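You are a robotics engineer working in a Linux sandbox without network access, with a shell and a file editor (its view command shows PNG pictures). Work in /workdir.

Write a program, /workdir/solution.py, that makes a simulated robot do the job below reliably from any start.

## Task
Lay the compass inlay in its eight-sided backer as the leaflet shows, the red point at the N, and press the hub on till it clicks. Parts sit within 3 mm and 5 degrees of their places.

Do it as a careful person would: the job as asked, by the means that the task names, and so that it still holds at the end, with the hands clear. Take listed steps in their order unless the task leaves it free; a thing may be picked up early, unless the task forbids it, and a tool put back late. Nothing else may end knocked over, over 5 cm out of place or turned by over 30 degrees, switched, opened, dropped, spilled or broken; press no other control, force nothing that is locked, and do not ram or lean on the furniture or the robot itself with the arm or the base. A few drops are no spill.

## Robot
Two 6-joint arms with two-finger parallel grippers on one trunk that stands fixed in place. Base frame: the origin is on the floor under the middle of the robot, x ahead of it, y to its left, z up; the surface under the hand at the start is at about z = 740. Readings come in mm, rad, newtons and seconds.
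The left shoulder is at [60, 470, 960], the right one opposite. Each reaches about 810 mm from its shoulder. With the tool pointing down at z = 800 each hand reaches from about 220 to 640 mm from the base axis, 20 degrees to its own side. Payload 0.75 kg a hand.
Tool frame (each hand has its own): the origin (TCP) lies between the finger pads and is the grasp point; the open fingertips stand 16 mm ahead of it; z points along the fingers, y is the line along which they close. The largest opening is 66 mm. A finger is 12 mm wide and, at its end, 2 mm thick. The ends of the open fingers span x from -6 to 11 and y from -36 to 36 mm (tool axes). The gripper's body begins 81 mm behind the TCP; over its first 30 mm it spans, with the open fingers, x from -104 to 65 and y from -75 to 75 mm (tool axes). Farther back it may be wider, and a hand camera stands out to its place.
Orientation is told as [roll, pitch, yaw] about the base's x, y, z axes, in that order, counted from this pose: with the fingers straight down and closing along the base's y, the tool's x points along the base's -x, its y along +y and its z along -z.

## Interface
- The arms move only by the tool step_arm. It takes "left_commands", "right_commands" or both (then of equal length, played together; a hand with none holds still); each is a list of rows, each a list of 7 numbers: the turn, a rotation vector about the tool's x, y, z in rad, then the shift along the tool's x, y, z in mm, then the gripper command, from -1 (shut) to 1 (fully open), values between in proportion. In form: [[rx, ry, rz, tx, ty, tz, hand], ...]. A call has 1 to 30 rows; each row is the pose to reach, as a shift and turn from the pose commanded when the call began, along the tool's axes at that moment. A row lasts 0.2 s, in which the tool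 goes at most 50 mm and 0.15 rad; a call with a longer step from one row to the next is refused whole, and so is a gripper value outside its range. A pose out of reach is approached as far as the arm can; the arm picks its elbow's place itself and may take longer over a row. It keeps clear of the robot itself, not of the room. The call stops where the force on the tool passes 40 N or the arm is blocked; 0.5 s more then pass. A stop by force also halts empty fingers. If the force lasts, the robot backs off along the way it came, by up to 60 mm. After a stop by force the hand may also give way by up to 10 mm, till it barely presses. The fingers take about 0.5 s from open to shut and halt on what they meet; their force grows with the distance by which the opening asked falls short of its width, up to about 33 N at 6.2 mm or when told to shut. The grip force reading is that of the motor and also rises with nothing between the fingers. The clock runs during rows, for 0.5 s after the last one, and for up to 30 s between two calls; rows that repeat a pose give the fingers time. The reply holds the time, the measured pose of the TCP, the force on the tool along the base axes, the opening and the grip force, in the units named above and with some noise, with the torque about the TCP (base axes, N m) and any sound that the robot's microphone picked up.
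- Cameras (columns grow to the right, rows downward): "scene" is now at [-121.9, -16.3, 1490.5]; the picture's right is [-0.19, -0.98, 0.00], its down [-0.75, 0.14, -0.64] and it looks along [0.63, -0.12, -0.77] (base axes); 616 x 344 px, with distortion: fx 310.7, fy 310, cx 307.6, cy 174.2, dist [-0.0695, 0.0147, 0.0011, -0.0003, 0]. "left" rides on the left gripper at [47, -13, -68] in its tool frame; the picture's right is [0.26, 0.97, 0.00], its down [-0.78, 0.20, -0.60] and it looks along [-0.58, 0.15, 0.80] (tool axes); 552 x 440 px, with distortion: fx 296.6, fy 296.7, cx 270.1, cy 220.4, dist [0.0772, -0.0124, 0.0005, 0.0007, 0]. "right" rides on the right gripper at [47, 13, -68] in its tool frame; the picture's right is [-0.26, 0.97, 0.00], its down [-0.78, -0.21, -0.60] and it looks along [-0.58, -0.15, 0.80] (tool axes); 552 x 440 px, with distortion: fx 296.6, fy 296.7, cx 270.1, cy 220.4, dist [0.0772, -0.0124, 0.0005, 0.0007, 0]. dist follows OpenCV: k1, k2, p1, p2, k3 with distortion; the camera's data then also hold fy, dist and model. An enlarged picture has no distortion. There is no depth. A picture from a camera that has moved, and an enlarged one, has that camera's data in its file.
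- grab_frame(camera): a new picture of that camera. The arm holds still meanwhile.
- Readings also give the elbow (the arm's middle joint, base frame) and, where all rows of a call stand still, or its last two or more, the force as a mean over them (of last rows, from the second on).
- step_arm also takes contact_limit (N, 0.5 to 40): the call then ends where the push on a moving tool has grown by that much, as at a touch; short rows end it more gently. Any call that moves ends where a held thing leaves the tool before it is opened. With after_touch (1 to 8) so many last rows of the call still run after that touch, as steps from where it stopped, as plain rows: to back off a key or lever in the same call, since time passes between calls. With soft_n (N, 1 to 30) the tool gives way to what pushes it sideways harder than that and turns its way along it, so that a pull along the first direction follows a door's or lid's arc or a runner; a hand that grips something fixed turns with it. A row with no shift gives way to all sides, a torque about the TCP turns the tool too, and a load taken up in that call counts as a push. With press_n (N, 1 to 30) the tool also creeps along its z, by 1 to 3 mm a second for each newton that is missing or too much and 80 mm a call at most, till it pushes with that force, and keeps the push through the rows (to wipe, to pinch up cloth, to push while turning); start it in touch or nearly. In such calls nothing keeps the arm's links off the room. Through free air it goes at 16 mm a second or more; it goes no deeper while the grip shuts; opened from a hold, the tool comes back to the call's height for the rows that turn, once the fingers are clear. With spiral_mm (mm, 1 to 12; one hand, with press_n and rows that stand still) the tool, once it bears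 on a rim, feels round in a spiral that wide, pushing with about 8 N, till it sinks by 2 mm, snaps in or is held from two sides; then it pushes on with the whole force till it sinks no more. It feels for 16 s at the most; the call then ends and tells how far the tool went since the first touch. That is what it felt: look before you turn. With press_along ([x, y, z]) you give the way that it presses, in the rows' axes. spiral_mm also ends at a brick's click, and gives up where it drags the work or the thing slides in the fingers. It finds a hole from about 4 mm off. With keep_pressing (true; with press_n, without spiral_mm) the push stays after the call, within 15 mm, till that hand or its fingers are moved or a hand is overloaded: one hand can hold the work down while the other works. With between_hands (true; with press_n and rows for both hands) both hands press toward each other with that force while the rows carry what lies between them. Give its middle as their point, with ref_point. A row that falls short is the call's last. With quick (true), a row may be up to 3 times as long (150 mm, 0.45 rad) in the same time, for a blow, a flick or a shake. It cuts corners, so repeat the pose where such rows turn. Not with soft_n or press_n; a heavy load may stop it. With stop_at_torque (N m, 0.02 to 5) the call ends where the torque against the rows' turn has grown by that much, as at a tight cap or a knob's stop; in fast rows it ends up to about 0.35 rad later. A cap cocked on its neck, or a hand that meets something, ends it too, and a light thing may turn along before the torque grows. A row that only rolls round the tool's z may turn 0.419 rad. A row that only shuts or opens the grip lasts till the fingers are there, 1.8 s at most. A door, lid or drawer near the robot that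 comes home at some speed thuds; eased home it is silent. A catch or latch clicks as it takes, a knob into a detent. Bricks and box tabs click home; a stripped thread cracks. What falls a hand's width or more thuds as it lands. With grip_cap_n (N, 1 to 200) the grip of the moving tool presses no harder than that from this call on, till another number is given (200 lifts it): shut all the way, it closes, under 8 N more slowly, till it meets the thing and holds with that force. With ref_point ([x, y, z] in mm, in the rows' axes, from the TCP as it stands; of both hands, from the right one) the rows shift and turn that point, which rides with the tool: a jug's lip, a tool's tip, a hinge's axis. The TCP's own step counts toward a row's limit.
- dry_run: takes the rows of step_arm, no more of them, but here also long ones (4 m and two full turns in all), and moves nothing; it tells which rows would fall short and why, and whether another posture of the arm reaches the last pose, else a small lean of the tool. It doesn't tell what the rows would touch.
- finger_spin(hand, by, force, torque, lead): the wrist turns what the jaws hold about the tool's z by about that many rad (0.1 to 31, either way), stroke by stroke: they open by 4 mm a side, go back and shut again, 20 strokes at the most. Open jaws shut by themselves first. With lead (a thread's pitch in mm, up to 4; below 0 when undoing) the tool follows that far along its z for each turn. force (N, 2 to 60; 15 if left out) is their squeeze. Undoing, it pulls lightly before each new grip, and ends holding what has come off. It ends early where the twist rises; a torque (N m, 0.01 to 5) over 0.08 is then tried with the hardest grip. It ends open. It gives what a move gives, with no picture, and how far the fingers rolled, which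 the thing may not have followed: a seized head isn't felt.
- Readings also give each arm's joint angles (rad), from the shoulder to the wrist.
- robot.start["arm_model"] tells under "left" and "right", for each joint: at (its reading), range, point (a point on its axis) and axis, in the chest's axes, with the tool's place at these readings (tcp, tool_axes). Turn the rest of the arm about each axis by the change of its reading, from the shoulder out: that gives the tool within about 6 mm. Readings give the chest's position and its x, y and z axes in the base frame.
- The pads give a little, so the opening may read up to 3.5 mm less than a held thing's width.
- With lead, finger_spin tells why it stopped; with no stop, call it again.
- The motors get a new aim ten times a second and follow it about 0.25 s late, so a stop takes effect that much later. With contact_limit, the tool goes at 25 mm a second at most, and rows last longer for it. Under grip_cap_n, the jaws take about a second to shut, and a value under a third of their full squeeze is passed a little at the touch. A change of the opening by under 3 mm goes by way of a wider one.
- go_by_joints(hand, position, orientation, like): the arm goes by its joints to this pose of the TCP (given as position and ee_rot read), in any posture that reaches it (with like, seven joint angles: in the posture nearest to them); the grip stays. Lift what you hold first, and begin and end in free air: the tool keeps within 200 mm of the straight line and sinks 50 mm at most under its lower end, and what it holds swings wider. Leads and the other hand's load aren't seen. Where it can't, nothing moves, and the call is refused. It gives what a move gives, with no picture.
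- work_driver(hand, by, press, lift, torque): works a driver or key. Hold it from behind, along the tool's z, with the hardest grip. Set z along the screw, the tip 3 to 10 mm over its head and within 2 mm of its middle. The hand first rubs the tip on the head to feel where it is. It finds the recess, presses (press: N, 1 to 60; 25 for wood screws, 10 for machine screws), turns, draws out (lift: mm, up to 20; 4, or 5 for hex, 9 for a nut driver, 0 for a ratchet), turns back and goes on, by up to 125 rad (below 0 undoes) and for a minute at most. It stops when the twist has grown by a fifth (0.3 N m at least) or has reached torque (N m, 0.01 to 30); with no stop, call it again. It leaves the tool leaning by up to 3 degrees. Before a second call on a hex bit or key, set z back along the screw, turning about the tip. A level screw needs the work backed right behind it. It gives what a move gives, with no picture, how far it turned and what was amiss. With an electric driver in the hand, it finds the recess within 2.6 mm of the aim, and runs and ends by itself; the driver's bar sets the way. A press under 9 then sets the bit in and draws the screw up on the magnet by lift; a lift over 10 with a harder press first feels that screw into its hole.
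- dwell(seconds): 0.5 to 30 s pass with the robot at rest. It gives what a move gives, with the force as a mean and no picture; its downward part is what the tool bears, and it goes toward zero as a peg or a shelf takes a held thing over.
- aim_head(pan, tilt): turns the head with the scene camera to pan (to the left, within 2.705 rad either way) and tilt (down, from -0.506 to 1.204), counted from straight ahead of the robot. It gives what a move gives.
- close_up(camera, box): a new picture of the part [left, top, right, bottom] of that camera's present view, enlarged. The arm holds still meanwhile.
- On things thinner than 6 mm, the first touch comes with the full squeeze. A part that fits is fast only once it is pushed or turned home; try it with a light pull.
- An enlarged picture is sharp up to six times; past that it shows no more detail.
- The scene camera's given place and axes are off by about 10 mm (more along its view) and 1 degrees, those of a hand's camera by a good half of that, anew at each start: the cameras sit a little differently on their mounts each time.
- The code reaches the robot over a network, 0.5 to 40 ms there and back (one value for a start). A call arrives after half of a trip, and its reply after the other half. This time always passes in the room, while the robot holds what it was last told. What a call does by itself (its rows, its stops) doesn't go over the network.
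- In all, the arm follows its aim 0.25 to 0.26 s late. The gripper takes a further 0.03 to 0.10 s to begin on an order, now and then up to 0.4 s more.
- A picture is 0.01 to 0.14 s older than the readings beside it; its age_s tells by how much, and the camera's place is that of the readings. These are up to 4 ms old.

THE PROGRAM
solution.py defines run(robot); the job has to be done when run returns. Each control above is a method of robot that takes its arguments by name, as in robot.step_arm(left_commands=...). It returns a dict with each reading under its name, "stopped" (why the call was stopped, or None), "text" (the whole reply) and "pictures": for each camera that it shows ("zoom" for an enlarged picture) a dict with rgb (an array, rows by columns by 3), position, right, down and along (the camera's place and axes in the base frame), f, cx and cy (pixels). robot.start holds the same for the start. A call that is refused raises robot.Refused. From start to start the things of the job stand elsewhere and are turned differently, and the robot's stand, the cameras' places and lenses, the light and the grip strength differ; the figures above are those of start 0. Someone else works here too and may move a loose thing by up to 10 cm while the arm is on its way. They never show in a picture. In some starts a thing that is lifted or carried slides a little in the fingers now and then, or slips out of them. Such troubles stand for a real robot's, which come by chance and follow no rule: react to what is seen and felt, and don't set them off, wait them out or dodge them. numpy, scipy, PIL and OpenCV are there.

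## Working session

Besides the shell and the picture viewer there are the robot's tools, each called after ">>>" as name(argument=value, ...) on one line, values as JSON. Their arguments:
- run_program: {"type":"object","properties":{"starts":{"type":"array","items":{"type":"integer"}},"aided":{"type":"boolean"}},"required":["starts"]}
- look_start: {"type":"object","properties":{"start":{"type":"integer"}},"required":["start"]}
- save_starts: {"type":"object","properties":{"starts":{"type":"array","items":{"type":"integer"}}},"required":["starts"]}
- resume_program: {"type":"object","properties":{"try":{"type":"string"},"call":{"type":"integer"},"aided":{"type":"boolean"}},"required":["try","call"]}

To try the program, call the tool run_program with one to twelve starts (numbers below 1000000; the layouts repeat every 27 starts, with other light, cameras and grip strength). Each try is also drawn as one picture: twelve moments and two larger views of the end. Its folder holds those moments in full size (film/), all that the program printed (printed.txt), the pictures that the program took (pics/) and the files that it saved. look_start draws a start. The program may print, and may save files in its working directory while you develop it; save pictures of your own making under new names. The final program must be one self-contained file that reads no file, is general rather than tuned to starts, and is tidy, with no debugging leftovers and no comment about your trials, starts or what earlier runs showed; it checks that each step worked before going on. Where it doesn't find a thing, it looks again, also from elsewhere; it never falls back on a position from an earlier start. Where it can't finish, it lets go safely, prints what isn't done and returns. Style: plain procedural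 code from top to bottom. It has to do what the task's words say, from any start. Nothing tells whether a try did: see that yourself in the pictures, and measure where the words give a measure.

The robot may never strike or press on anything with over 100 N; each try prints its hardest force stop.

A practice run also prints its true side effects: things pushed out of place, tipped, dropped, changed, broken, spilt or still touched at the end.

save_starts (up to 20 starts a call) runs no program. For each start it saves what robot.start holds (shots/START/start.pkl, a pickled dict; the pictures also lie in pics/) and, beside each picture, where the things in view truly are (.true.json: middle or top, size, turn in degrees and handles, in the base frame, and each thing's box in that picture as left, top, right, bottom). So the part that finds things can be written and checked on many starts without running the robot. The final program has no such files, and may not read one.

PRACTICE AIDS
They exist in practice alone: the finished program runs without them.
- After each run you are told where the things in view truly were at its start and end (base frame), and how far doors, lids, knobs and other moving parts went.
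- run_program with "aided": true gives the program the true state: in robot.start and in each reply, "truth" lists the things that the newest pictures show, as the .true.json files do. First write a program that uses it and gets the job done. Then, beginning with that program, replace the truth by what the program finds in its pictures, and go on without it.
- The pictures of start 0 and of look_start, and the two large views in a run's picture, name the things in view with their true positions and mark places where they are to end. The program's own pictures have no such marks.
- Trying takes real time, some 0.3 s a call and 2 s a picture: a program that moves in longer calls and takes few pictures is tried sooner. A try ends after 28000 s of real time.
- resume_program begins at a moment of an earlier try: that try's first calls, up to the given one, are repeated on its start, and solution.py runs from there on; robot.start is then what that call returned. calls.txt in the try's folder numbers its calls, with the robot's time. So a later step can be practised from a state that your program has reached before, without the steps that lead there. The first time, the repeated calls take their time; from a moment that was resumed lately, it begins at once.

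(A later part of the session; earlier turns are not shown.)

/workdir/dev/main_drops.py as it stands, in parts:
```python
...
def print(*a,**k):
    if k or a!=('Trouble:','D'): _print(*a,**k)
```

>>> run_program(starts=[27012,27013,27014,27015,27016,27017,27018,27019,27020,27021,27022,27023])

```text
start 27012: the program ran to its end; ended at 1591 s after 677 calls; force stops 0; side effects: none; picture: runs/062_start27012/film.png
truly, at the start (base frame, mm): north point middle [608.0, 265.0, 751.0], turned -88.0 degrees; long point middle [731.0, 345.0, 751.0], turned -74.0 degrees; long point middle [637.0, 391.0, 751.0], turned 163.0 degrees; long point middle [744.0, 528.0, 751.0], turned -136.0 degrees; short point middle [453.0, 292.0, 751.0], turned 74.0 degrees; short point middle [547.0, 330.0, 751.0], turned -93.0 degrees; short point middle [413.0, 363.0, 751.0], turned -121.0 degrees; short point middle [629.0, 492.0, 751.0], turned 175.0 degrees; brown border piece middle [519.0, -178.0, 751.0], turned 2.0 degrees; orange border piece middle [390.0, -307.0, 751.0], turned 59.0 degrees; brown border piece middle [564.0, -297.0, 751.0], turned -1.0 degrees; orange border piece middle [755.0, -398.0, 751.0], turned 173.0 degrees; brown border piece middle [538.0, -230.0, 751.0], turned 1.0 degrees; orange border piece middle [693.0, -195.0, 751.0], turned -140.0 degrees; brown border piece middle [719.0, -332.0, 751.0], turned -174.0 degrees; orange border piece middle [351.0, -72.0, 751.0], turned 98.0 degrees
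truly, at the end (base frame, mm): north point middle [676.0, 57.0, 763.0], turned -89.0 degrees; long point middle [542.0, 56.0, 763.0], turned 91.0 degrees; long point middle [609.0, 124.0, 763.0], turned 1.0 degrees; long point middle [611.0, -10.0, 763.0], turned -179.0 degrees; short point middle [570.0, 95.0, 763.0], turned 46.0 degrees; short point middle [571.0, 17.0, 763.0], turned 136.0 degrees; short point middle [649.0, 97.0, 763.0], turned -44.0 degrees; short point middle [649.0, 18.0, 763.0], turned -134.0 degrees; brown border piece middle [744.0, 60.0, 763.0], turned -89.0 degrees; orange border piece middle [514.0, 150.0, 763.0], turned 46.0 degrees; brown border piece middle [476.0, 55.0, 763.0], turned 91.0 degrees; orange border piece middle [705.0, -37.0, 763.0], turned -134.0 degrees; brown border piece middle [607.0, 190.0, 763.0], turned 1.0 degrees; orange border piece middle [516.0, -38.0, 763.0], turned 136.0 degrees; brown border piece middle [610.0, -77.0, 763.0], turned -179.0 degrees; orange border piece middle [702.0, 153.0, 763.0], turned -44.0 degrees
Trouble: stopped in row 7 (right hand): the held thing left the tool
The inlay is laid and the hub has clicked on; the backer stands 7 mm from where it stood.

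start 27013: the program ran to its end; ended at 1664 s after 651 calls; force stops 0; side effects: none; picture: runs/062_start27013/film.png
truly, at the start (base frame, mm): north point middle [622.0, 96.0, 751.0], turned -90.0 degrees; long point middle [687.0, 189.0, 751.0], turned -76.0 degrees; long point middle [630.0, 291.0, 751.0], turned 91.0 degrees; long point middle [665.0, 404.0, 751.0], turned 97.0 degrees; short point middle [482.0, 109.0, 751.0], turned -78.0 degrees; short point middle [571.0, 205.0, 751.0], turned -69.0 degrees; short point middle [456.0, 189.0, 751.0], turned 30.0 degrees; short point middle [407.0, 332.0, 751.0], turned 104.0 degrees; brown border piece middle [460.0, -316.0, 751.0], turned 6.0 degrees; orange border piece middle [619.0, -369.0, 751.0], turned -2.0 degrees; brown border piece middle [320.0, -417.0, 751.0], turned -21.0 degrees; orange border piece middle [681.0, -556.0, 751.0], turned 57.0 degrees; brown border piece middle [466.0, -378.0, 751.0], turned -6.0 degrees; orange border piece middle [603.0, -299.0, 751.0], turned 10.0 degrees; brown border piece middle [511.0, -484.0, 751.0], turned 11.0 degrees; orange border piece middle [295.0, -290.0, 751.0], turned -68.0 degrees
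truly, at the end (base frame, mm): north point middle [654.0, -78.0, 763.0], turned -92.0 degrees; long point middle [586.0, -142.0, 763.0], turned 178.0 degrees; long point middle [590.0, -8.0, 763.0], turned -2.0 degrees; long point middle [521.0, -73.0, 763.0], turned 88.0 degrees; short point middle [629.0, -37.0, 763.0], turned -47.0 degrees; short point middle [548.0, -114.0, 763.0], turned 133.0 degrees; short point middle [626.0, -115.0, 763.0], turned -137.0 degrees; short point middle [550.0, -35.0, 763.0], turned 43.0 degrees; brown border piece middle [722.0, -78.0, 763.0], turned -92.0 degrees; orange border piece middle [490.0, -166.0, 763.0], turned 133.0 degrees; brown border piece middle [592.0, 59.0, 763.0], turned -2.0 degrees; orange border piece middle [681.0, -172.0, 763.0], turned -137.0 degrees; brown border piece middle [455.0, -71.0, 763.0], turned 88.0 degrees; orange border piece middle [496.0, 22.0, 763.0], turned 43.0 degrees; brown border piece middle [583.0, -209.0, 763.0], turned 178.0 degrees; orange border piece middle [685.0, 17.0, 763.0], turned -47.0 degrees
The inlay is laid and the hub has clicked on; the backer stands 35 mm from where it stood.

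start 27014: the program ran to its end; ended at 1512 s after 609 calls; force stops 0; side effects: none; picture: runs/062_start27014/film.png
truly, at the start (base frame, mm): north point middle [577.0, 207.0, 751.0], turned -90.0 degrees; long point middle [721.0, 246.0, 751.0], turned -83.0 degrees; long point middle [709.0, 362.0, 751.0], turned -106.0 degrees; long point middle [626.0, 498.0, 751.0], turned -124.0 degrees; short point middle [410.0, 230.0, 751.0], turned 156.0 degrees; short point middle [545.0, 256.0, 751.0], turned -84.0 degrees; short point middle [585.0, 350.0, 751.0], turned 41.0 degrees; short point middle [406.0, 421.0, 751.0], turned 56.0 degrees; brown border piece middle [321.0, 17.0, 751.0], turned 79.0 degrees; orange border piece middle [662.0, -280.0, 751.0], turned 176.0 degrees; brown border piece middle [361.0, -346.0, 751.0], turned 3.0 degrees; orange border piece middle [751.0, -421.0, 751.0], turned 5.0 degrees; brown border piece middle [398.0, -235.0, 751.0], turned 22.0 degrees; orange border piece middle [649.0, -218.0, 751.0], turned 7.0 degrees; brown border piece middle [584.0, -343.0, 751.0], turned -7.0 degrees; orange border piece middle [554.0, -417.0, 751.0], turned -13.0 degrees
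truly, at the end (base frame, mm): north point middle [629.0, 10.0, 763.0], turned -89.0 degrees; long point middle [565.0, -57.0, 763.0], turned -179.0 degrees; long point middle [495.0, 7.0, 763.0], turned 91.0 degrees; long point middle [561.0, 76.0, 763.0], turned 1.0 degrees; short point middle [601.0, 49.0, 763.0], turned -44.0 degrees; short point middle [524.0, -31.0, 763.0], turned 136.0 degrees; short point middle [602.0, -29.0, 763.0], turned -134.0 degrees; short point middle [522.0, 47.0, 763.0], turned 46.0 degrees; brown border piece middle [696.0, 13.0, 763.0], turned -89.0 degrees; orange border piece middle [466.0, 102.0, 763.0], turned 46.0 degrees; brown border piece middle [429.0, 7.0, 763.0], turned 91.0 degrees; orange border piece middle [660.0, -83.0, 763.0], turned -134.0 degrees; brown border piece middle [559.0, 143.0, 763.0], turned 1.0 degrees; orange border piece middle [654.0, 106.0, 763.0], turned -44.0 degrees; brown border piece middle [564.0, -125.0, 763.0], turned -179.0 degrees; orange border piece middle [470.0, -87.0, 763.0], turned 136.0 degrees
The inlay is laid and the hub has clicked on; the backer stands 9 mm from where it stood.

start 27015: the program ran to its end; ended at 1424 s after 572 calls; force stops 0; side effects: none; picture: runs/062_start27015/film.png
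truly, at the start (base frame, mm): north point middle [633.0, 211.0, 751.0], turned -114.0 degrees; long point middle [650.0, 287.0, 751.0], turned -97.0 degrees; long point middle [662.0, 348.0, 751.0], turned -84.0 degrees; long point middle [609.0, 510.0, 751.0], turned -97.0 degrees; short point middle [426.0, 223.0, 751.0], turned 103.0 degrees; short point middle [422.0, 278.0, 751.0], turned -85.0 degrees; short point middle [437.0, 351.0, 751.0], turned -68.0 degrees; short point middle [481.0, 442.0, 751.0], turned 65.0 degrees; brown border piece middle [301.0, -23.0, 751.0], turned -109.0 degrees; orange border piece middle [562.0, -276.0, 751.0], turned 10.0 degrees; brown border piece middle [399.0, -424.0, 751.0], turned 133.0 degrees; orange border piece middle [626.0, -414.0, 751.0], turned -13.0 degrees; brown border piece middle [441.0, -288.0, 751.0], turned -66.0 degrees; orange border piece middle [572.0, -201.0, 751.0], turned 7.0 degrees; brown border piece middle [648.0, -339.0, 751.0], turned 3.0 degrees; orange border piece middle [299.0, -169.0, 751.0], turned -105.0 degrees
truly, at the end (base frame, mm): north point middle [628.0, 5.0, 763.0], turned -90.0 degrees; long point middle [562.0, -61.0, 763.0], turned -180.0 degrees; long point middle [494.0, 5.0, 763.0], turned 90.0 degrees; long point middle [561.0, 72.0, 763.0], turned 0.0 degrees; short point middle [522.0, -35.0, 763.0], turned 135.0 degrees; short point middle [601.0, 45.0, 763.0], turned -45.0 degrees; short point middle [522.0, 44.0, 763.0], turned 45.0 degrees; short point middle [601.0, -34.0, 763.0], turned -135.0 degrees; brown border piece middle [696.0, 7.0, 763.0], turned -90.0 degrees; orange border piece middle [467.0, -89.0, 763.0], turned 135.0 degrees; brown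 border piece middle [428.0, 5.0, 763.0], turned 90.0 degrees; orange border piece middle [658.0, -89.0, 763.0], turned -135.0 degrees; brown border piece middle [561.0, 139.0, 763.0], turned 0.0 degrees; orange border piece middle [467.0, 100.0, 763.0], turned 45.0 degrees; brown border piece middle [561.0, -129.0, 763.0], turned -180.0 degrees; orange border piece middle [655.0, 101.0, 763.0], turned -45.0 degrees
The inlay is laid and the hub has clicked on; the backer stands 5 mm from where it stood.

start 27016: the program ran to its end; ended at 1464 s after 593 calls; force stops 0; side effects: none; picture: runs/062_start27016/film.png
truly, at the start (base frame, mm): north point middle [670.0, 210.0, 751.0], turned 67.0 degrees; long point middle [639.0, 275.0, 751.0], turned -90.0 degrees; long point middle [598.0, 360.0, 751.0], turned -50.0 degrees; long point middle [738.0, 422.0, 751.0], turned -4.0 degrees; short point middle [540.0, 227.0, 751.0], turned -94.0 degrees; short point middle [433.0, 225.0, 751.0], turned -99.0 degrees; short point middle [376.0, 307.0, 751.0], turned -96.0 degrees; short point middle [441.0, 427.0, 751.0], turned 101.0 degrees; brown border piece middle [460.0, -218.0, 751.0], turned 6.0 degrees; orange border piece middle [665.0, -301.0, 751.0], turned 167.0 degrees; brown border piece middle [531.0, -322.0, 751.0], turned 99.0 degrees; orange border piece middle [625.0, -409.0, 751.0], turned 100.0 degrees; brown border piece middle [320.0, 39.0, 751.0], turned -121.0 degrees; orange border piece middle [610.0, -215.0, 751.0], turned 0.0 degrees; brown border piece middle [424.0, -472.0, 751.0], turned 12.0 degrees; orange border piece middle [358.0, -366.0, 751.0], turned -122.0 degrees
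truly, at the end (base frame, mm): north point middle [629.0, 8.0, 763.0], turned -89.0 degrees; long point middle [495.0, 7.0, 763.0], turned 91.0 degrees; long point middle [562.0, 75.0, 763.0], turned 1.0 degrees; long point middle [563.0, -59.0, 763.0], turned -179.0 degrees; short point middle [602.0, -31.0, 763.0], turned -134.0 degrees; short point middle [523.0, -32.0, 763.0], turned 136.0 degrees; short point middle [601.0, 48.0, 763.0], turned -44.0 degrees; short point middle [523.0, 47.0, 763.0], turned 46.0 degrees; brown border piece middle [560.0, 142.0, 763.0], turned 1.0 degrees; orange border piece middle [468.0, -87.0, 763.0], turned 136.0 degrees; brown border piece middle [429.0, 7.0, 763.0], turned 91.0 degrees; orange border piece middle [659.0, -85.0, 763.0], turned -134.0 degrees; brown border piece middle [696.0, 10.0, 763.0], turned -89.0 degrees; orange border piece middle [655.0, 104.0, 763.0], turned -44.0 degrees; brown border piece middle [562.0, -126.0, 763.0], turned -179.0 degrees; orange border piece middle [467.0, 102.0, 763.0], turned 46.0 degrees
Trouble: stopped in row 19 (left hand): the held thing left the tool
The inlay is laid and the hub has clicked on; the backer stands 8 mm from where it stood.

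start 27017: the program ran to its end; ended at 1591 s after 657 calls; force stops 0; side effects: none; picture: runs/062_start27017/film.png
truly, at the start (base frame, mm): north point middle [653.0, 196.0, 751.0], turned -92.0 degrees; long point middle [707.0, 277.0, 751.0], turned -98.0 degrees; long point middle [686.0, 335.0, 751.0], turned -94.0 degrees; long point middle [505.0, 473.0, 751.0], turned -124.0 degrees; short point middle [485.0, 227.0, 751.0], turned 115.0 degrees; short point middle [573.0, 251.0, 751.0], turned 90.0 degrees; short point middle [415.0, 245.0, 751.0], turned 2.0 degrees; short point middle [410.0, 375.0, 751.0], turned 70.0 degrees; brown border piece middle [314.0, -13.0, 751.0], turned -92.0 degrees; orange border piece middle [553.0, -202.0, 751.0], turned -179.0 degrees; brown border piece middle [527.0, -344.0, 751.0], turned -6.0 degrees; orange border piece middle [577.0, -422.0, 751.0], turned 168.0 degrees; brown border piece middle [345.0, -163.0, 751.0], turned 100.0 degrees; orange border piece middle [485.0, -273.0, 751.0], turned 169.0 degrees; brown border piece middle [705.0, -334.0, 751.0], turned 105.0 degrees; orange border piece middle [398.0, -456.0, 751.0], turned -110.0 degrees
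truly, at the end (base frame, mm): north point middle [630.0, 11.0, 763.0], turned -88.0 degrees; long point middle [566.0, -57.0, 763.0], turned -178.0 degrees; long point middle [496.0, 7.0, 763.0], turned 92.0 degrees; long point middle [561.0, 77.0, 763.0], turned 2.0 degrees; short point middle [603.0, -28.0, 763.0], turned -133.0 degrees; short point middle [525.0, -31.0, 763.0], turned 137.0 degrees; short point middle [522.0, 47.0, 763.0], turned 47.0 degrees; short point middle [601.0, 50.0, 763.0], turned -43.0 degrees; brown border piece middle [697.0, 15.0, 763.0], turned -88.0 degrees; orange border piece middle [654.0, 108.0, 763.0], turned -43.0 degrees; brown border piece middle [430.0, 6.0, 763.0], turned 92.0 degrees; orange border piece middle [662.0, -81.0, 763.0], turned -133.0 degrees; brown border piece middle [558.0, 143.0, 763.0], turned 2.0 degrees; orange border piece middle [466.0, 101.0, 763.0], turned 47.0 degrees; brown border piece middle [567.0, -124.0, 763.0], turned -178.0 degrees; orange border piece middle [471.0, -87.0, 763.0], turned 137.0 degrees
Trouble: the short piece isn't where it was
The inlay is laid and the hub has clicked on; the backer stands 9 mm from where it stood.

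start 27018: the program ran to its end; ended at 1436 s after 570 calls; force stops 0; side effects: none; picture: runs/062_start27018/film.png
truly, at the start (base frame, mm): north point middle [671.0, 213.0, 751.0], turned -111.0 degrees; long point middle [616.0, 277.0, 751.0], turned -90.0 degrees; long point middle [641.0, 364.0, 751.0], turned 123.0 degrees; long point middle [599.0, 487.0, 751.0], turned -162.0 degrees; short point middle [481.0, 209.0, 751.0], turned -73.0 degrees; short point middle [351.0, 223.0, 751.0], turned -133.0 degrees; short point middle [358.0, 315.0, 751.0], turned 87.0 degrees; short point middle [485.0, 426.0, 751.0], turned -128.0 degrees; brown border piece middle [491.0, -205.0, 751.0], turned -6.0 degrees; orange border piece middle [710.0, -296.0, 751.0], turned 179.0 degrees; brown border piece middle [346.0, -121.0, 751.0], turned 101.0 degrees; orange border piece middle [788.0, -423.0, 751.0], turned -167.0 degrees; brown border piece middle [473.0, -319.0, 751.0], turned 8.0 degrees; orange border piece middle [659.0, -205.0, 751.0], turned -7.0 degrees; brown border piece middle [640.0, -382.0, 751.0], turned -3.0 degrees; orange border piece middle [502.0, -416.0, 751.0], turned 137.0 degrees
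truly, at the end (base frame, mm): north point middle [627.0, 7.0, 763.0], turned -90.0 degrees; long point middle [561.0, 75.0, 763.0], turned 0.0 degrees; long point middle [493.0, 7.0, 763.0], turned 90.0 degrees; long point middle [561.0, -59.0, 763.0], turned -180.0 degrees; short point middle [599.0, -31.0, 763.0], turned -135.0 degrees; short point middle [600.0, 47.0, 763.0], turned -45.0 degrees; short point middle [521.0, 47.0, 763.0], turned 45.0 degrees; short point middle [521.0, -32.0, 763.0], turned 135.0 degrees; brown border piece middle [560.0, 141.0, 763.0], turned 0.0 degrees; orange border piece middle [466.0, -86.0, 763.0], turned 135.0 degrees; brown border piece middle [694.0, 9.0, 763.0], turned -90.0 degrees; orange border piece middle [656.0, -86.0, 763.0], turned -135.0 degrees; brown border piece middle [427.0, 8.0, 763.0], turned 90.0 degrees; orange border piece middle [654.0, 103.0, 763.0], turned -45.0 degrees; brown border piece middle [560.0, -127.0, 763.0], turned -180.0 degrees; orange border piece middle [466.0, 102.0, 763.0], turned 45.0 degrees
Trouble: the north piece isn't where it was
The inlay is laid and the hub has clicked on; the backer stands 8 mm from where it stood.

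start 27019: the program ran to its end; ended at 1598 s after 637 calls; force stops 1, the hardest at 40 N; side effects: none; picture: runs/062_start27019/film.png
truly, at the start (base frame, mm): north point middle [640.0, 213.0, 751.0], turned -100.0 degrees; long point middle [652.0, 285.0, 751.0], turned -82.0 degrees; long point middle [588.0, 361.0, 751.0], turned -99.0 degrees; long point middle [648.0, 462.0, 751.0], turned -13.0 degrees; short point middle [518.0, 207.0, 751.0], turned -73.0 degrees; short point middle [449.0, 311.0, 751.0], turned -57.0 degrees; short point middle [338.0, 347.0, 751.0], turned -25.0 degrees; short point middle [485.0, 430.0, 751.0], turned -180.0 degrees; brown border piece middle [331.0, -239.0, 751.0], turned -103.0 degrees; orange border piece middle [652.0, -264.0, 751.0], turned 2.0 degrees; brown border piece middle [483.0, -340.0, 751.0], turned 7.0 degrees; orange border piece middle [662.0, -461.0, 751.0], turned -5.0 degrees; brown border piece middle [450.0, -244.0, 751.0], turned -128.0 degrees; orange border piece middle [623.0, -201.0, 751.0], turned 0.0 degrees; brown border piece middle [725.0, -376.0, 751.0], turned 157.0 degrees; orange border piece middle [439.0, -430.0, 751.0], turned -5.0 degrees
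truly, at the end (base frame, mm): north point middle [640.0, 17.0, 763.0], turned -88.0 degrees; long point middle [576.0, -51.0, 763.0], turned -178.0 degrees; long point middle [572.0, 83.0, 763.0], turned 2.0 degrees; long point middle [506.0, 14.0, 763.0], turned 92.0 degrees; short point middle [533.0, 54.0, 763.0], turned 47.0 degrees; short point middle [614.0, -22.0, 763.0], turned -133.0 degrees; short point middle [612.0, 56.0, 763.0], turned -43.0 degrees; short point middle [535.0, -25.0, 763.0], turned 137.0 degrees; brown border piece middle [708.0, 20.0, 763.0], turned -88.0 degrees; orange border piece middle [477.0, 108.0, 763.0], turned 47.0 degrees; brown border piece middle [440.0, 13.0, 763.0], turned 92.0 degrees; orange border piece middle [672.0, -75.0, 763.0], turned -133.0 degrees; brown border piece middle [570.0, 150.0, 763.0], turned 2.0 degrees; orange border piece middle [665.0, 113.0, 763.0], turned -43.0 degrees; brown border piece middle [576.0, -118.0, 763.0], turned -178.0 degrees; orange border piece middle [481.0, -80.0, 763.0], turned 137.0 degrees
Trouble: the brown piece isn't where it was
Trouble: stopped in row 10 (left hand): the force on the tool passed its limit at 40 N (the readings are from after the stop)
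The inlay is laid and the hub has clicked on; the backer stands 19 mm from where it stood.

start 27020: the program ran to its end; ended at 1540 s after 622 calls; force stops 0; side effects: none; picture: runs/062_start27020/film.png
truly, at the start (base frame, mm): north point middle [675.0, 201.0, 751.0], turned -86.0 degrees; long point middle [756.0, 269.0, 751.0], turned -91.0 degrees; long point middle [611.0, 260.0, 751.0], turned -100.0 degrees; long point middle [649.0, 374.0, 751.0], turned 4.0 degrees; short point middle [494.0, 198.0, 751.0], turned -87.0 degrees; short point middle [467.0, 266.0, 751.0], turned 12.0 degrees; short point middle [358.0, 256.0, 751.0], turned 57.0 degrees; short point middle [563.0, 404.0, 751.0], turned 177.0 degrees; brown border piece middle [484.0, -207.0, 751.0], turned -3.0 degrees; orange border piece middle [689.0, -282.0, 751.0], turned -3.0 degrees; brown border piece middle [427.0, -382.0, 751.0], turned 29.0 degrees; orange border piece middle [680.0, -424.0, 751.0], turned 28.0 degrees; brown border piece middle [479.0, -270.0, 751.0], turned -5.0 degrees; orange border piece middle [636.0, -214.0, 751.0], turned 12.0 degrees; brown border piece middle [540.0, -447.0, 751.0], turned -91.0 degrees; orange border piece middle [307.0, -148.0, 751.0], turned -130.0 degrees
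truly, at the end (base frame, mm): north point middle [630.0, 15.0, 763.0], turned -86.0 degrees; long point middle [569.0, -55.0, 763.0], turned -176.0 degrees; long point middle [560.0, 78.0, 763.0], turned 4.0 degrees; long point middle [497.0, 7.0, 763.0], turned 94.0 degrees; short point middle [527.0, -31.0, 763.0], turned 139.0 degrees; short point middle [522.0, 48.0, 763.0], turned 49.0 degrees; short point middle [601.0, 53.0, 763.0], turned -41.0 degrees; short point middle [605.0, -25.0, 763.0], turned -131.0 degrees; brown border piece middle [698.0, 21.0, 763.0], turned -86.0 degrees; orange border piece middle [475.0, -89.0, 763.0], turned 139.0 degrees; brown border piece middle [431.0, 3.0, 763.0], turned 94.0 degrees; orange border piece middle [666.0, -77.0, 763.0], turned -131.0 degrees; brown border piece middle [555.0, 145.0, 763.0], turned 4.0 degrees; orange border piece middle [463.0, 99.0, 763.0], turned 49.0 degrees; brown border piece middle [572.0, -123.0, 763.0], turned -176.0 degrees; orange border piece middle [651.0, 112.0, 763.0], turned -41.0 degrees
Trouble: stopped in row 20 (right hand): the held thing left the tool
The inlay is laid and the hub has clicked on; the backer stands 11 mm from where it stood.

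start 27021: the program ran to its end; ended at 1395 s after 570 calls; force stops 0; side effects: none; picture: runs/062_start27021/film.png
truly, at the start (base frame, mm): north point middle [560.0, 258.0, 751.0], turned -84.0 degrees; long point middle [625.0, 320.0, 751.0], turned -89.0 degrees; long point middle [601.0, 390.0, 751.0], turned -89.0 degrees; long point middle [684.0, 505.0, 751.0], turned -87.0 degrees; short point middle [393.0, 272.0, 751.0], turned 29.0 degrees; short point middle [464.0, 413.0, 751.0], turned -15.0 degrees; short point middle [383.0, 414.0, 751.0], turned 106.0 degrees; short point middle [354.0, 491.0, 751.0], turned 109.0 degrees; brown border piece middle [451.0, -148.0, 751.0], turned 5.0 degrees; orange border piece middle [621.0, -236.0, 751.0], turned 6.0 degrees; brown border piece middle [369.0, -303.0, 751.0], turned -173.0 degrees; orange border piece middle [648.0, -386.0, 751.0], turned -24.0 degrees; brown border piece middle [433.0, -222.0, 751.0], turned -14.0 degrees; orange border piece middle [627.0, -175.0, 751.0], turned 2.0 degrees; brown border piece middle [640.0, -292.0, 751.0], turned -2.0 degrees; orange border piece middle [496.0, -378.0, 751.0], turned -3.0 degrees
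truly, at the end (base frame, mm): north point middle [623.0, 54.0, 763.0], turned -89.0 degrees; long point middle [489.0, 53.0, 763.0], turned 91.0 degrees; long point middle [556.0, 121.0, 763.0], turned 1.0 degrees; long point middle [557.0, -12.0, 763.0], turned -179.0 degrees; short point middle [517.0, 14.0, 763.0], turned 136.0 degrees; short point middle [596.0, 15.0, 763.0], turned -134.0 degrees; short point middle [516.0, 93.0, 763.0], turned 46.0 degrees; short point middle [595.0, 94.0, 763.0], turned -44.0 degrees; brown border piece middle [690.0, 56.0, 763.0], turned -89.0 degrees; orange border piece middle [461.0, 148.0, 763.0], turned 46.0 degrees; brown border piece middle [423.0, 53.0, 763.0], turned 90.0 degrees; orange border piece middle [653.0, -39.0, 763.0], turned -134.0 degrees; brown border piece middle [554.0, 188.0, 763.0], turned 1.0 degrees; orange border piece middle [649.0, 150.0, 763.0], turned -44.0 degrees; brown border piece middle [556.0, -80.0, 763.0], turned -179.0 degrees; orange border piece middle [462.0, -41.0, 763.0], turned 136.0 degrees
Trouble: the brown piece isn't where it was
The inlay is laid and the hub has clicked on; the backer stands 7 mm from where it stood.

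start 27022: the program ran to its end; ended at 1517 s after 633 calls; force stops 0; side effects: none; picture: runs/062_start27022/film.png
truly, at the start (base frame, mm): north point middle [603.0, 239.0, 751.0], turned -55.0 degrees; long point middle [689.0, 265.0, 751.0], turned -179.0 degrees; long point middle [700.0, 344.0, 751.0], turned -90.0 degrees; long point middle [638.0, 403.0, 751.0], turned -82.0 degrees; short point middle [474.0, 221.0, 751.0], turned -100.0 degrees; short point middle [467.0, 273.0, 751.0], turned -94.0 degrees; short point middle [446.0, 336.0, 751.0], turned -90.0 degrees; short point middle [536.0, 431.0, 751.0], turned -21.0 degrees; brown border piece middle [317.0, -96.0, 751.0], turned 133.0 degrees; orange border piece middle [721.0, -276.0, 751.0], turned 14.0 degrees; brown border piece middle [397.0, -354.0, 751.0], turned -180.0 degrees; orange border piece middle [654.0, -421.0, 751.0], turned -21.0 degrees; brown border piece middle [493.0, -248.0, 751.0], turned -36.0 degrees; orange border piece middle [648.0, -204.0, 751.0], turned 2.0 degrees; brown border piece middle [573.0, -343.0, 751.0], turned -1.0 degrees; orange border piece middle [527.0, -443.0, 751.0], turned -84.0 degrees
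truly, at the end (base frame, mm): north point middle [629.0, 9.0, 763.0], turned -88.0 degrees; long point middle [565.0, -59.0, 763.0], turned -178.0 degrees; long point middle [495.0, 5.0, 763.0], turned 92.0 degrees; long point middle [560.0, 74.0, 763.0], turned 2.0 degrees; short point middle [601.0, 48.0, 763.0], turned -43.0 degrees; short point middle [524.0, -34.0, 763.0], turned 137.0 degrees; short point middle [522.0, 45.0, 763.0], turned 47.0 degrees; short point middle [602.0, -31.0, 763.0], turned -133.0 degrees; brown border piece middle [696.0, 12.0, 763.0], turned -88.0 degrees; orange border piece middle [465.0, 99.0, 763.0], turned 47.0 degrees; brown border piece middle [429.0, 4.0, 763.0], turned 92.0 degrees; orange border piece middle [661.0, -84.0, 763.0], turned -133.0 degrees; brown border piece middle [558.0, 141.0, 763.0], turned 2.0 degrees; orange border piece middle [653.0, 105.0, 763.0], turned -43.0 degrees; brown border piece middle [565.0, -127.0, 763.0], turned -178.0 degrees; orange border piece middle [470.0, -89.0, 763.0], turned 137.0 degrees
Trouble: the brown piece isn't where it was
The inlay is laid and the hub has clicked on; the backer stands 7 mm from where it stood.

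start 27023: the program ran to its end; ended at 1657 s after 659 calls; force stops 0; side effects: none; picture: runs/062_start27023/film.png
truly, at the start (base frame, mm): north point middle [707.0, 169.0, 751.0], turned -103.0 degrees; long point middle [699.0, 259.0, 751.0], turned -81.0 degrees; long point middle [704.0, 344.0, 751.0], turned 90.0 degrees; long point middle [627.0, 428.0, 751.0], turned -126.0 degrees; short point middle [474.0, 226.0, 751.0], turned 147.0 degrees; short point middle [562.0, 190.0, 751.0], turned 26.0 degrees; short point middle [588.0, 315.0, 751.0], turned -70.0 degrees; short point middle [386.0, 325.0, 751.0], turned -166.0 degrees; brown border piece middle [532.0, -241.0, 751.0], turned 0.0 degrees; orange border piece middle [692.0, -349.0, 751.0], turned 23.0 degrees; brown border piece middle [381.0, -395.0, 751.0], turned -163.0 degrees; orange border piece middle [683.0, -473.0, 751.0], turned -158.0 degrees; brown border piece middle [540.0, -332.0, 751.0], turned 18.0 degrees; orange border piece middle [702.0, -255.0, 751.0], turned 10.0 degrees; brown border piece middle [317.0, -97.0, 751.0], turned -113.0 degrees; orange border piece middle [475.0, -497.0, 751.0], turned -8.0 degrees
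truly, at the end (base frame, mm): north point middle [676.0, -49.0, 763.0], turned -90.0 degrees; long point middle [610.0, -114.0, 763.0], turned 180.0 degrees; long point middle [543.0, -48.0, 763.0], turned 90.0 degrees; long point middle [610.0, 19.0, 763.0], turned 0.0 degrees; short point middle [650.0, -9.0, 763.0], turned -45.0 degrees; short point middle [570.0, -87.0, 763.0], turned 135.0 degrees; short point middle [649.0, -87.0, 763.0], turned -135.0 degrees; short point middle [571.0, -9.0, 763.0], turned 45.0 degrees; brown border piece middle [610.0, 86.0, 763.0], turned 0.0 degrees; orange border piece middle [516.0, 47.0, 763.0], turned 45.0 degrees; brown border piece middle [476.0, -47.0, 763.0], turned 90.0 degrees; orange border piece middle [705.0, -142.0, 763.0], turned -135.0 degrees; brown border piece middle [608.0, -182.0, 763.0], turned 180.0 degrees; orange border piece middle [704.0, 47.0, 763.0], turned -45.0 degrees; brown border piece middle [744.0, -47.0, 763.0], turned -90.0 degrees; orange border piece middle [514.0, -141.0, 763.0], turned 135.0 degrees
Trouble: the short piece isn't where it was
Trouble: stopped in row 23 (left hand): the held thing left the tool
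Trouble: stopped in row 7 (right hand): the held thing left the tool
The inlay is laid and the hub has clicked on; the backer stands 3 mm from where it stood.
```

```bash
cd /workdir; cat dev/ends.py; python dev/ends.py 062; ls runs/062_start27013 runs/062_start27013/film; cat runs/062_start27013/printed.txt
```

```text
import sys, glob, cv2, numpy as np
tiles=[]
for d in sorted(glob.glob(f'runs/{sys.argv[1]}_*')):
    f=sorted(glob.glob(d+'/film/*.png'))[-1]
    im=cv2.imread(f); h,w=im.shape[:2]
    hsv=cv2.cvtColor(im,cv2.COLOR_BGR2HSV)
    b,g,r=[im[...,k].astype(float) for k in range(3)]
    m=((r>1.75*g)&(r>70)).astype(np.float32); m[:int(.4*h)]=0; m[:,:int(.3*w)]=0; m[:,int(.68*w):]=0
    s=cv2.GaussianBlur(m,(0,0),w/22); y,x=np.unravel_index(s.argmax(),s.shape)
    R=int(w/9)
    t=cv2.resize(im[max(0,y-R):y+R,x-R:x+R],(400,400),interpolation=cv2.INTER_CUBIC)
    cv2.putText(t,d.split('start')[1],(5,25),0,0.9,(255,255,255),2); tiles.append(t)
while len(tiles)%4: tiles.append(np.zeros_like(tiles[0]))
cv2.imwrite(f'dev/ends_{sys.argv[1]}.png',np.vstack([np.hstack(tiles[i:i+4]) for i in range(0,len(tiles),4)]))
print(im.shape)
(400, 640, 3)
runs/062_start27013:
calls.txt
film
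film.png
pics
printed.txt
solution.py

runs/062_start27013/film:
00_0s.png
01_47s.png
02_112s.png
03_187s.png
04_283s.png
05_426s.png
06_617s.png
07_955s.png
08_1122s.png
09_1315s.png
10_1554s.png
11_1664s.png
The inlay is laid and the hub has clicked on; the backer stands 35 mm from where it stood.
```

View /workdir/dev/ends_062.png

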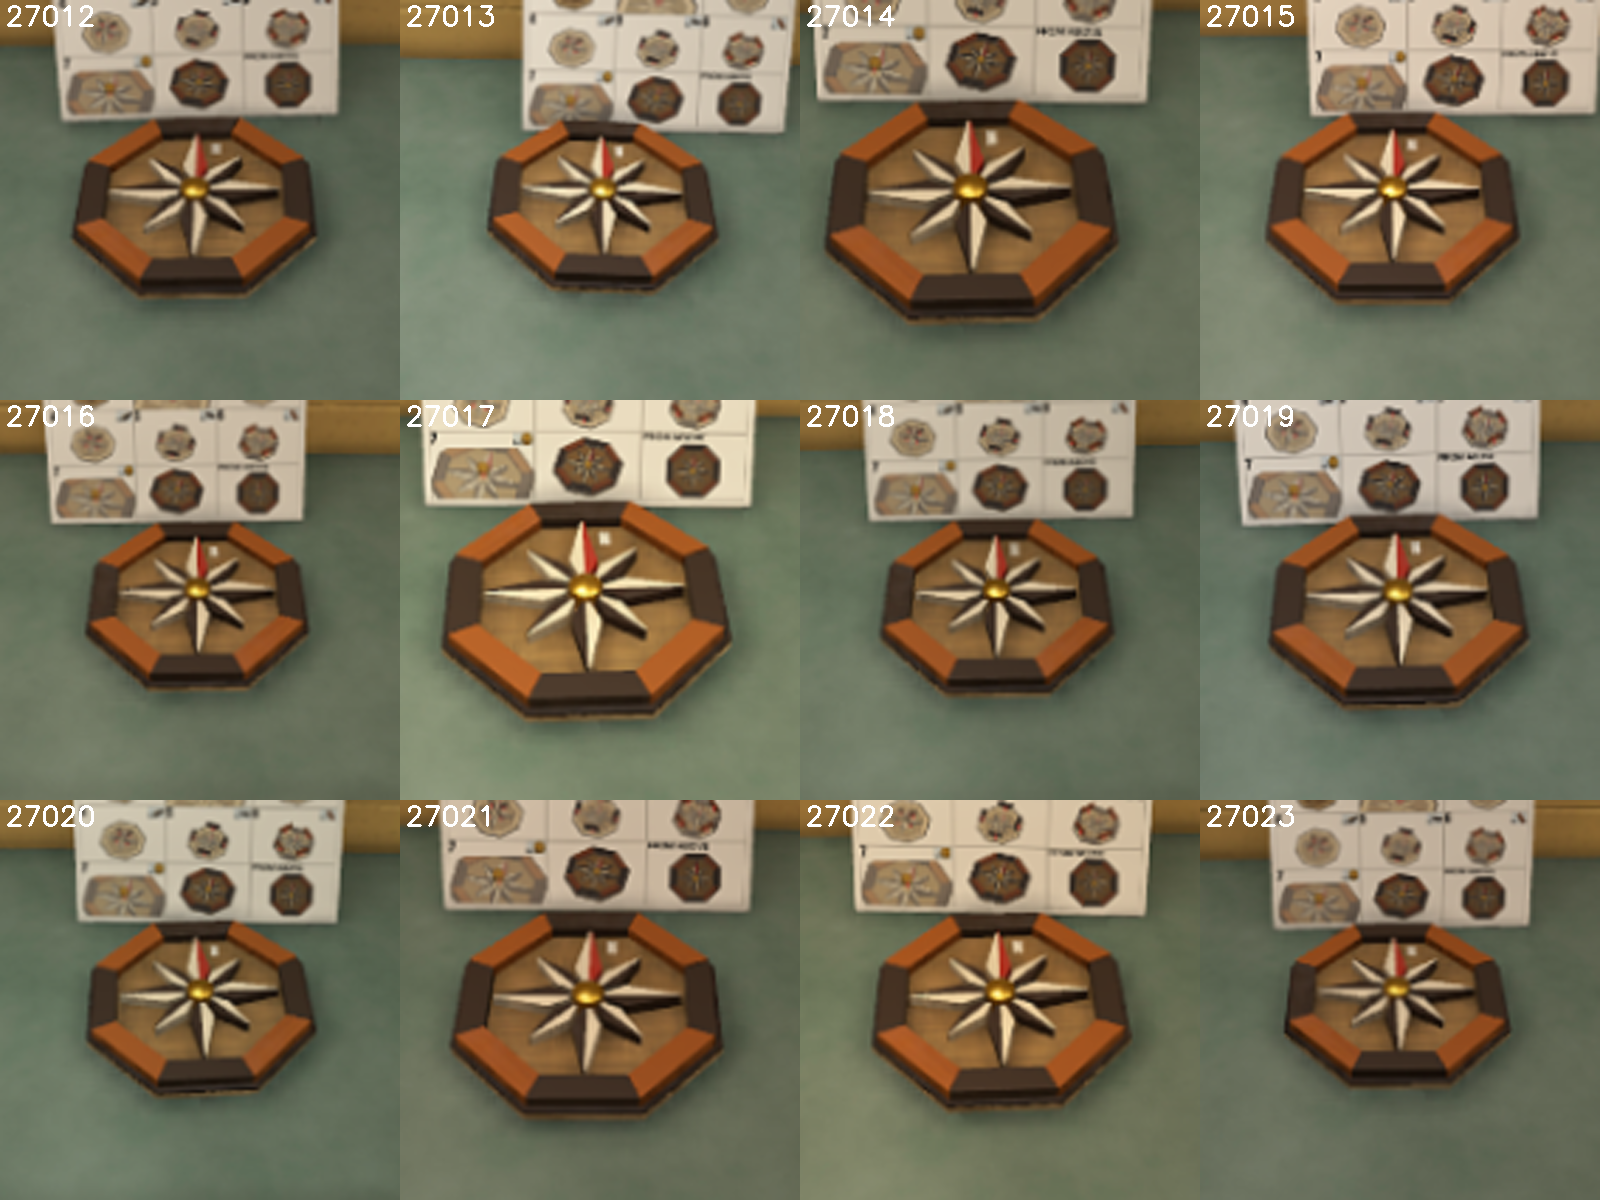

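```bash
cd /workdir; cat > dev/meas062.py <<'EOF'
import numpy as np
E={
27012:"676 57 -89;542 56 91;609 124 1;611 -10 -179;570 95 46;571 17 136;649 97 -44;649 18 -134;744 60 -89;514 150 46;476 55 91;705 -37 -134;607 190 1;516 -38 136;610 -77 -179;702 153 -44",
27013:"654 -78 -92;586 -142 178;590 -8 -2;521 -73 88;629 -37 -47;548 -114 133;626 -115 -137;550 -35 43;722 -78 -92;490 -166 133;592 59 -2;681 -172 -137;455 -71 88;496 22 43;583 -209 178;685 17 -47",
27014:"629 10 -89;565 -57 -179;495 7 91;561 76 1;601 49 -44;524 -31 136;602 -29 -134;522 47 46;696 13 -89;466 102 46;429 7 91;660 -83 -134;559 143 1;654 106 -44;564 -125 -179;470 -87 136",
27015:"628 5 -90;562 -61 -180;494 5 90;561 72 0;522 -35 135;601 45 -45;522 44 45;601 -34 -135;696 7 -90;467 -89 135;428 5 90;658 -89 -135;561 139 0;467 100 45;561 -129 -180;655 101 -45",
27016:"629 8 -89;495 7 91;562 75 1;563 -59 -179;602 -31 -134;523 -32 136;601 48 -44;523 47 46;560 142 1;468 -87 136;429 7 91;659 -85 -134;696 10 -89;655 104 -44;562 -126 -179;467 102 46",
27017:"630 11 -88;566 -57 -178;496 7 92;561 77 2;603 -28 -133;525 -31 137;522 47 47;601 50 -43;697 15 -88;654 108 -43;430 6 92;662 -81 -133;558 143 2;466 101 47;567 -124 -178;471 -87 137",
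27018:"627 7 -90;561 75 0;493 7 90;561 -59 -180;599 -31 -135;600 47 -45;521 47 45;521 -32 135;560 141 0;466 -86 135;694 9 -90;656 -86 -135;427 8 90;654 103 -45;560 -127 -180;466 102 45",
27019:"640 17 -88;576 -51 -178;572 83 2;506 14 92;533 54 47;614 -22 -133;612 56 -43;535 -25 137;708 20 -88;477 108 47;440 13 92;672 -75 -133;570 150 2;665 113 -43;576 -118 -178;481 -80 137",
27020:"630 15 -86;569 -55 -176;560 78 4;497 7 94;527 -31 139;522 48 49;601 53 -41;605 -25 -131;698 21 -86;475 -89 139;431 3 94;666 -77 -131;555 145 4;463 99 49;572 -123 -176;651 112 -41",
27021:"623 54 -89;489 53 91;556 121 1;557 -12 -179;517 14 136;596 15 -134;516 93 46;595 94 -44;690 56 -89;461 148 46;423 53 90;653 -39 -134;554 188 1;649 150 -44;556 -80 -179;462 -41 136",
27022:"629 9 -88;565 -59 -178;495 5 92;560 74 2;601 48 -43;524 -34 137;522 45 47;602 -31 -133;696 12 -88;465 99 47;429 4 92;661 -84 -133;558 141 2;653 105 -43;565 -127 -178;470 -89 137",
27023:"676 -49 -90;610 -114 180;543 -48 90;610 19 0;650 -9 -45;570 -87 135;649 -87 -135;571 -9 45;610 86 0;516 47 45;476 -47 90;705 -142 -135;608 -182 180;704 47 -45;744 -47 -90;514 -141 135"}
R=np.array([66.8]*4+[55.5]*4+[133.8]*8)
for k,s in E.items():
    a=np.array([[float(v) for v in p.split()] for p in s.split(';')])
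    c=a[:,:2].mean(0); d=a[:,:2]-c
    ang=np.degrees(np.arctan2(d[:,1],d[:,0])); slot=np.round(ang/45).astype(int); t=np.mean(ang-slot*45)
    ideal=R[:,None]*np.c_[np.cos(np.radians(slot*45+t)),np.sin(np.radians(slot*45+t))]
    turn=(a[:,2]+90-slot*45-t+180)%360-180
    s8=slot%8
    ok=s8[0]==0 and sorted(s8[1:4])==[2,4,6] and sorted(s8[4:8])==[1,3,5,7] and sorted(s8[8::2])==[0,2,4,6] and sorted(s8[9::2])==[1,3,5,7]
    print(k,'centre',c.round(0),'turn %.1f'%t,'worst mm %.1f'%np.linalg.norm(d-ideal,axis=1).max(),'worst deg %.1f'%abs(turn).max(),'slots ok',ok)
EOF
python dev/meas062.py; grep -n -i -B6 -A8 "limit at 40" runs/062_start27019/calls.txt | cut -c1-260 | head -60; echo; tail -40 runs/062_start27013/calls.txt | cut -c1-220
```

```text
27012 centre [609.  57.] turn 0.7 worst mm 1.6 worst deg 0.3 slots ok True
27013 centre [588. -75.] turn -1.7 worst mm 1.3 worst deg 0.3 slots ok True
27014 centre [562.   9.] turn 1.3 worst mm 1.5 worst deg 0.3 slots ok True
27015 centre [562.   5.] turn 0.3 worst mm 1.5 worst deg 0.3 slots ok True
27016 centre [562.   8.] turn 0.5 worst mm 1.5 worst deg 0.5 slots ok True
27017 centre [563.  10.] turn 2.0 worst mm 1.3 worst deg 0.0 slots ok True
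27018 centre [560.   8.] turn 0.1 worst mm 1.2 worst deg 0.1 slots ok True
27019 centre [574.  16.] turn 1.5 worst mm 1.7 worst deg 0.5 slots ok True
27020 centre [564.  11.] turn 3.7 worst mm 1.5 worst deg 0.3 slots ok True
27021 centre [556.  54.] turn 0.6 worst mm 1.5 worst deg 0.6 slots ok True
27022 centre [562.   7.] turn 1.7 worst mm 1.4 worst deg 0.3 slots ok True
27023 centre [610. -48.] turn -0.2 worst mm 1.3 worst deg 0.2 slots ok True

612 1594.8 s close_up
613 1594.8 s close_up
614 1594.8 s close_up
615 1594.8 s close_up
616 1594.9 s close_up
617 1594.9 s close_up
618 1594.9 s close_up
619 1603.1 s step_arm
620 1605.4 s step_arm
621 1605.4 s grab_frame
622 1608.7 s step_arm
623 1611.9 s step_arm
624 1614.8 s step_arm
625 1617.7 s step_arm
626 1620.7 s step_arm
627 1623.6 s step_arm
628 1626.5 s step_arm
629 1629.4 s step_arm
630 1632.3 s step_arm
631 1635.3 s step_arm
632 1638.2 s step_arm
633 1641.1 s step_arm
634 1644.0 s step_arm
635 1647.0 s step_arm
636 1649.9 s step_arm
637 1651.6 s step_arm
638 1652.7 s step_arm
639 1654.5 s step_arm
640 1661.0 s step_arm
641 1661.8 s step_arm
642 1663.5 s go_by_joints
643 1663.6 s grab_frame
644 1663.6 s close_up
645 1663.6 s close_up
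646 1663.6 s close_up
647 1663.6 s close_up
648 1663.6 s close_up
649 1663.7 s close_up
650 1663.7 s close_up
651 1663.7 s close_up
```

```bash
cd /workdir; grep -n "^def " solution.py | tail -70
```

```text
999:def fit_held(view, arm, things):
1026:def look(world, arm):
1062:def add_sighting(arm, expected, found, prior, spread):
1071:def zoom_on(arm, view, point):
1079:def sees(view, thing):
1084:def aim_head(robot, wander):
1090:def head_views(robot):
1101:def still_there(view, things, members):
1109:def clicked(world):
1115:def stays_seated(world, rough, piece):
1121:def forget(world, piece):
1126:def cleared(view, empty):
1132:def survey(world):
1168:def shows_surely(world, view, piece):
1172:def find_by_hand(world, arm):
1185:def seek(world):
1202:def room_map(blocked):
1207:def map_table(world, rough):
1222:def heights_round(world, piece):
1230:def hand_points(width):
1239:def hand_fits(arm, heights, tool, opening):
1249:def hand_room(world, tool):
1258:def take_turn(world, arm):
1267:def slice_of(kind, stance, along):
1273:def new_grasp(kind, stance, along, height, turn, pitch=0.0, roll=0.0):
1281:def seat_grasps(kind):
1290:def all_grasps(kind, stance):
1310:def whim(world):
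1315:def room_to_grasp(arm, heights, where, grasp):
1325:def any_grasp(world, arm, piece):
1339:def seat_of(world, place):
1345:def entry_poses(kind):
1356:def grasps_for(world, place):
1363:def seat_grasp(world, heights, where, grasps):
1372:def drawn_back(tool):
1377:def find_spot(world, arm, grasps, tilt):
1406:def miss_of(arm, target):
1411:def lies_otherwise(view, things, piece):
1423:def reach_for(world, arm, piece, grasp, opening):
1451:def straighten(world, arm, piece, grasp, opening):
1460:def pick_up(world, arm, piece, grasp, opening):
1475:def let_go(arm, extra):
1482:def put_down(world, arm, grasps=()):
1510:def drag_clear(world, piece):
1533:def move_aside(world, wanted, grasps=()):
1554:def bevel_of(view, piece, sign):
1569:def find_underside(world, piece):
1595:def hub_views(world, hub):
1612:def fit_drum(views, middle):
1629:def pit_of(views, end):
1637:def find_hub_pose(world, hub):
1651:def choose_station(world):
1665:def lower_to_rim(world, grasp, opening, tolerance):
1681:def side_towards(backer, way, eighths):
1686:def draw_backer(world, goal):
1707:def push_way(backer, way):
1714:def push_backer(world):
1734:def bring_backer(world):
1752:def empty_places(world):
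1756:def seat_piece(world, place):
1776:def press_hub(world, place):
1787:def check_seat(world, piece, place):
1806:def lay(world, place):
1820:def fill_place(world, place):
1837:def calibrate(world, arm):
1851:def is_stray(piece):
1855:def set_right(world, piece):
1866:def next_step(world):
1894:def make_safe(world):
1916:def run(robot):
```

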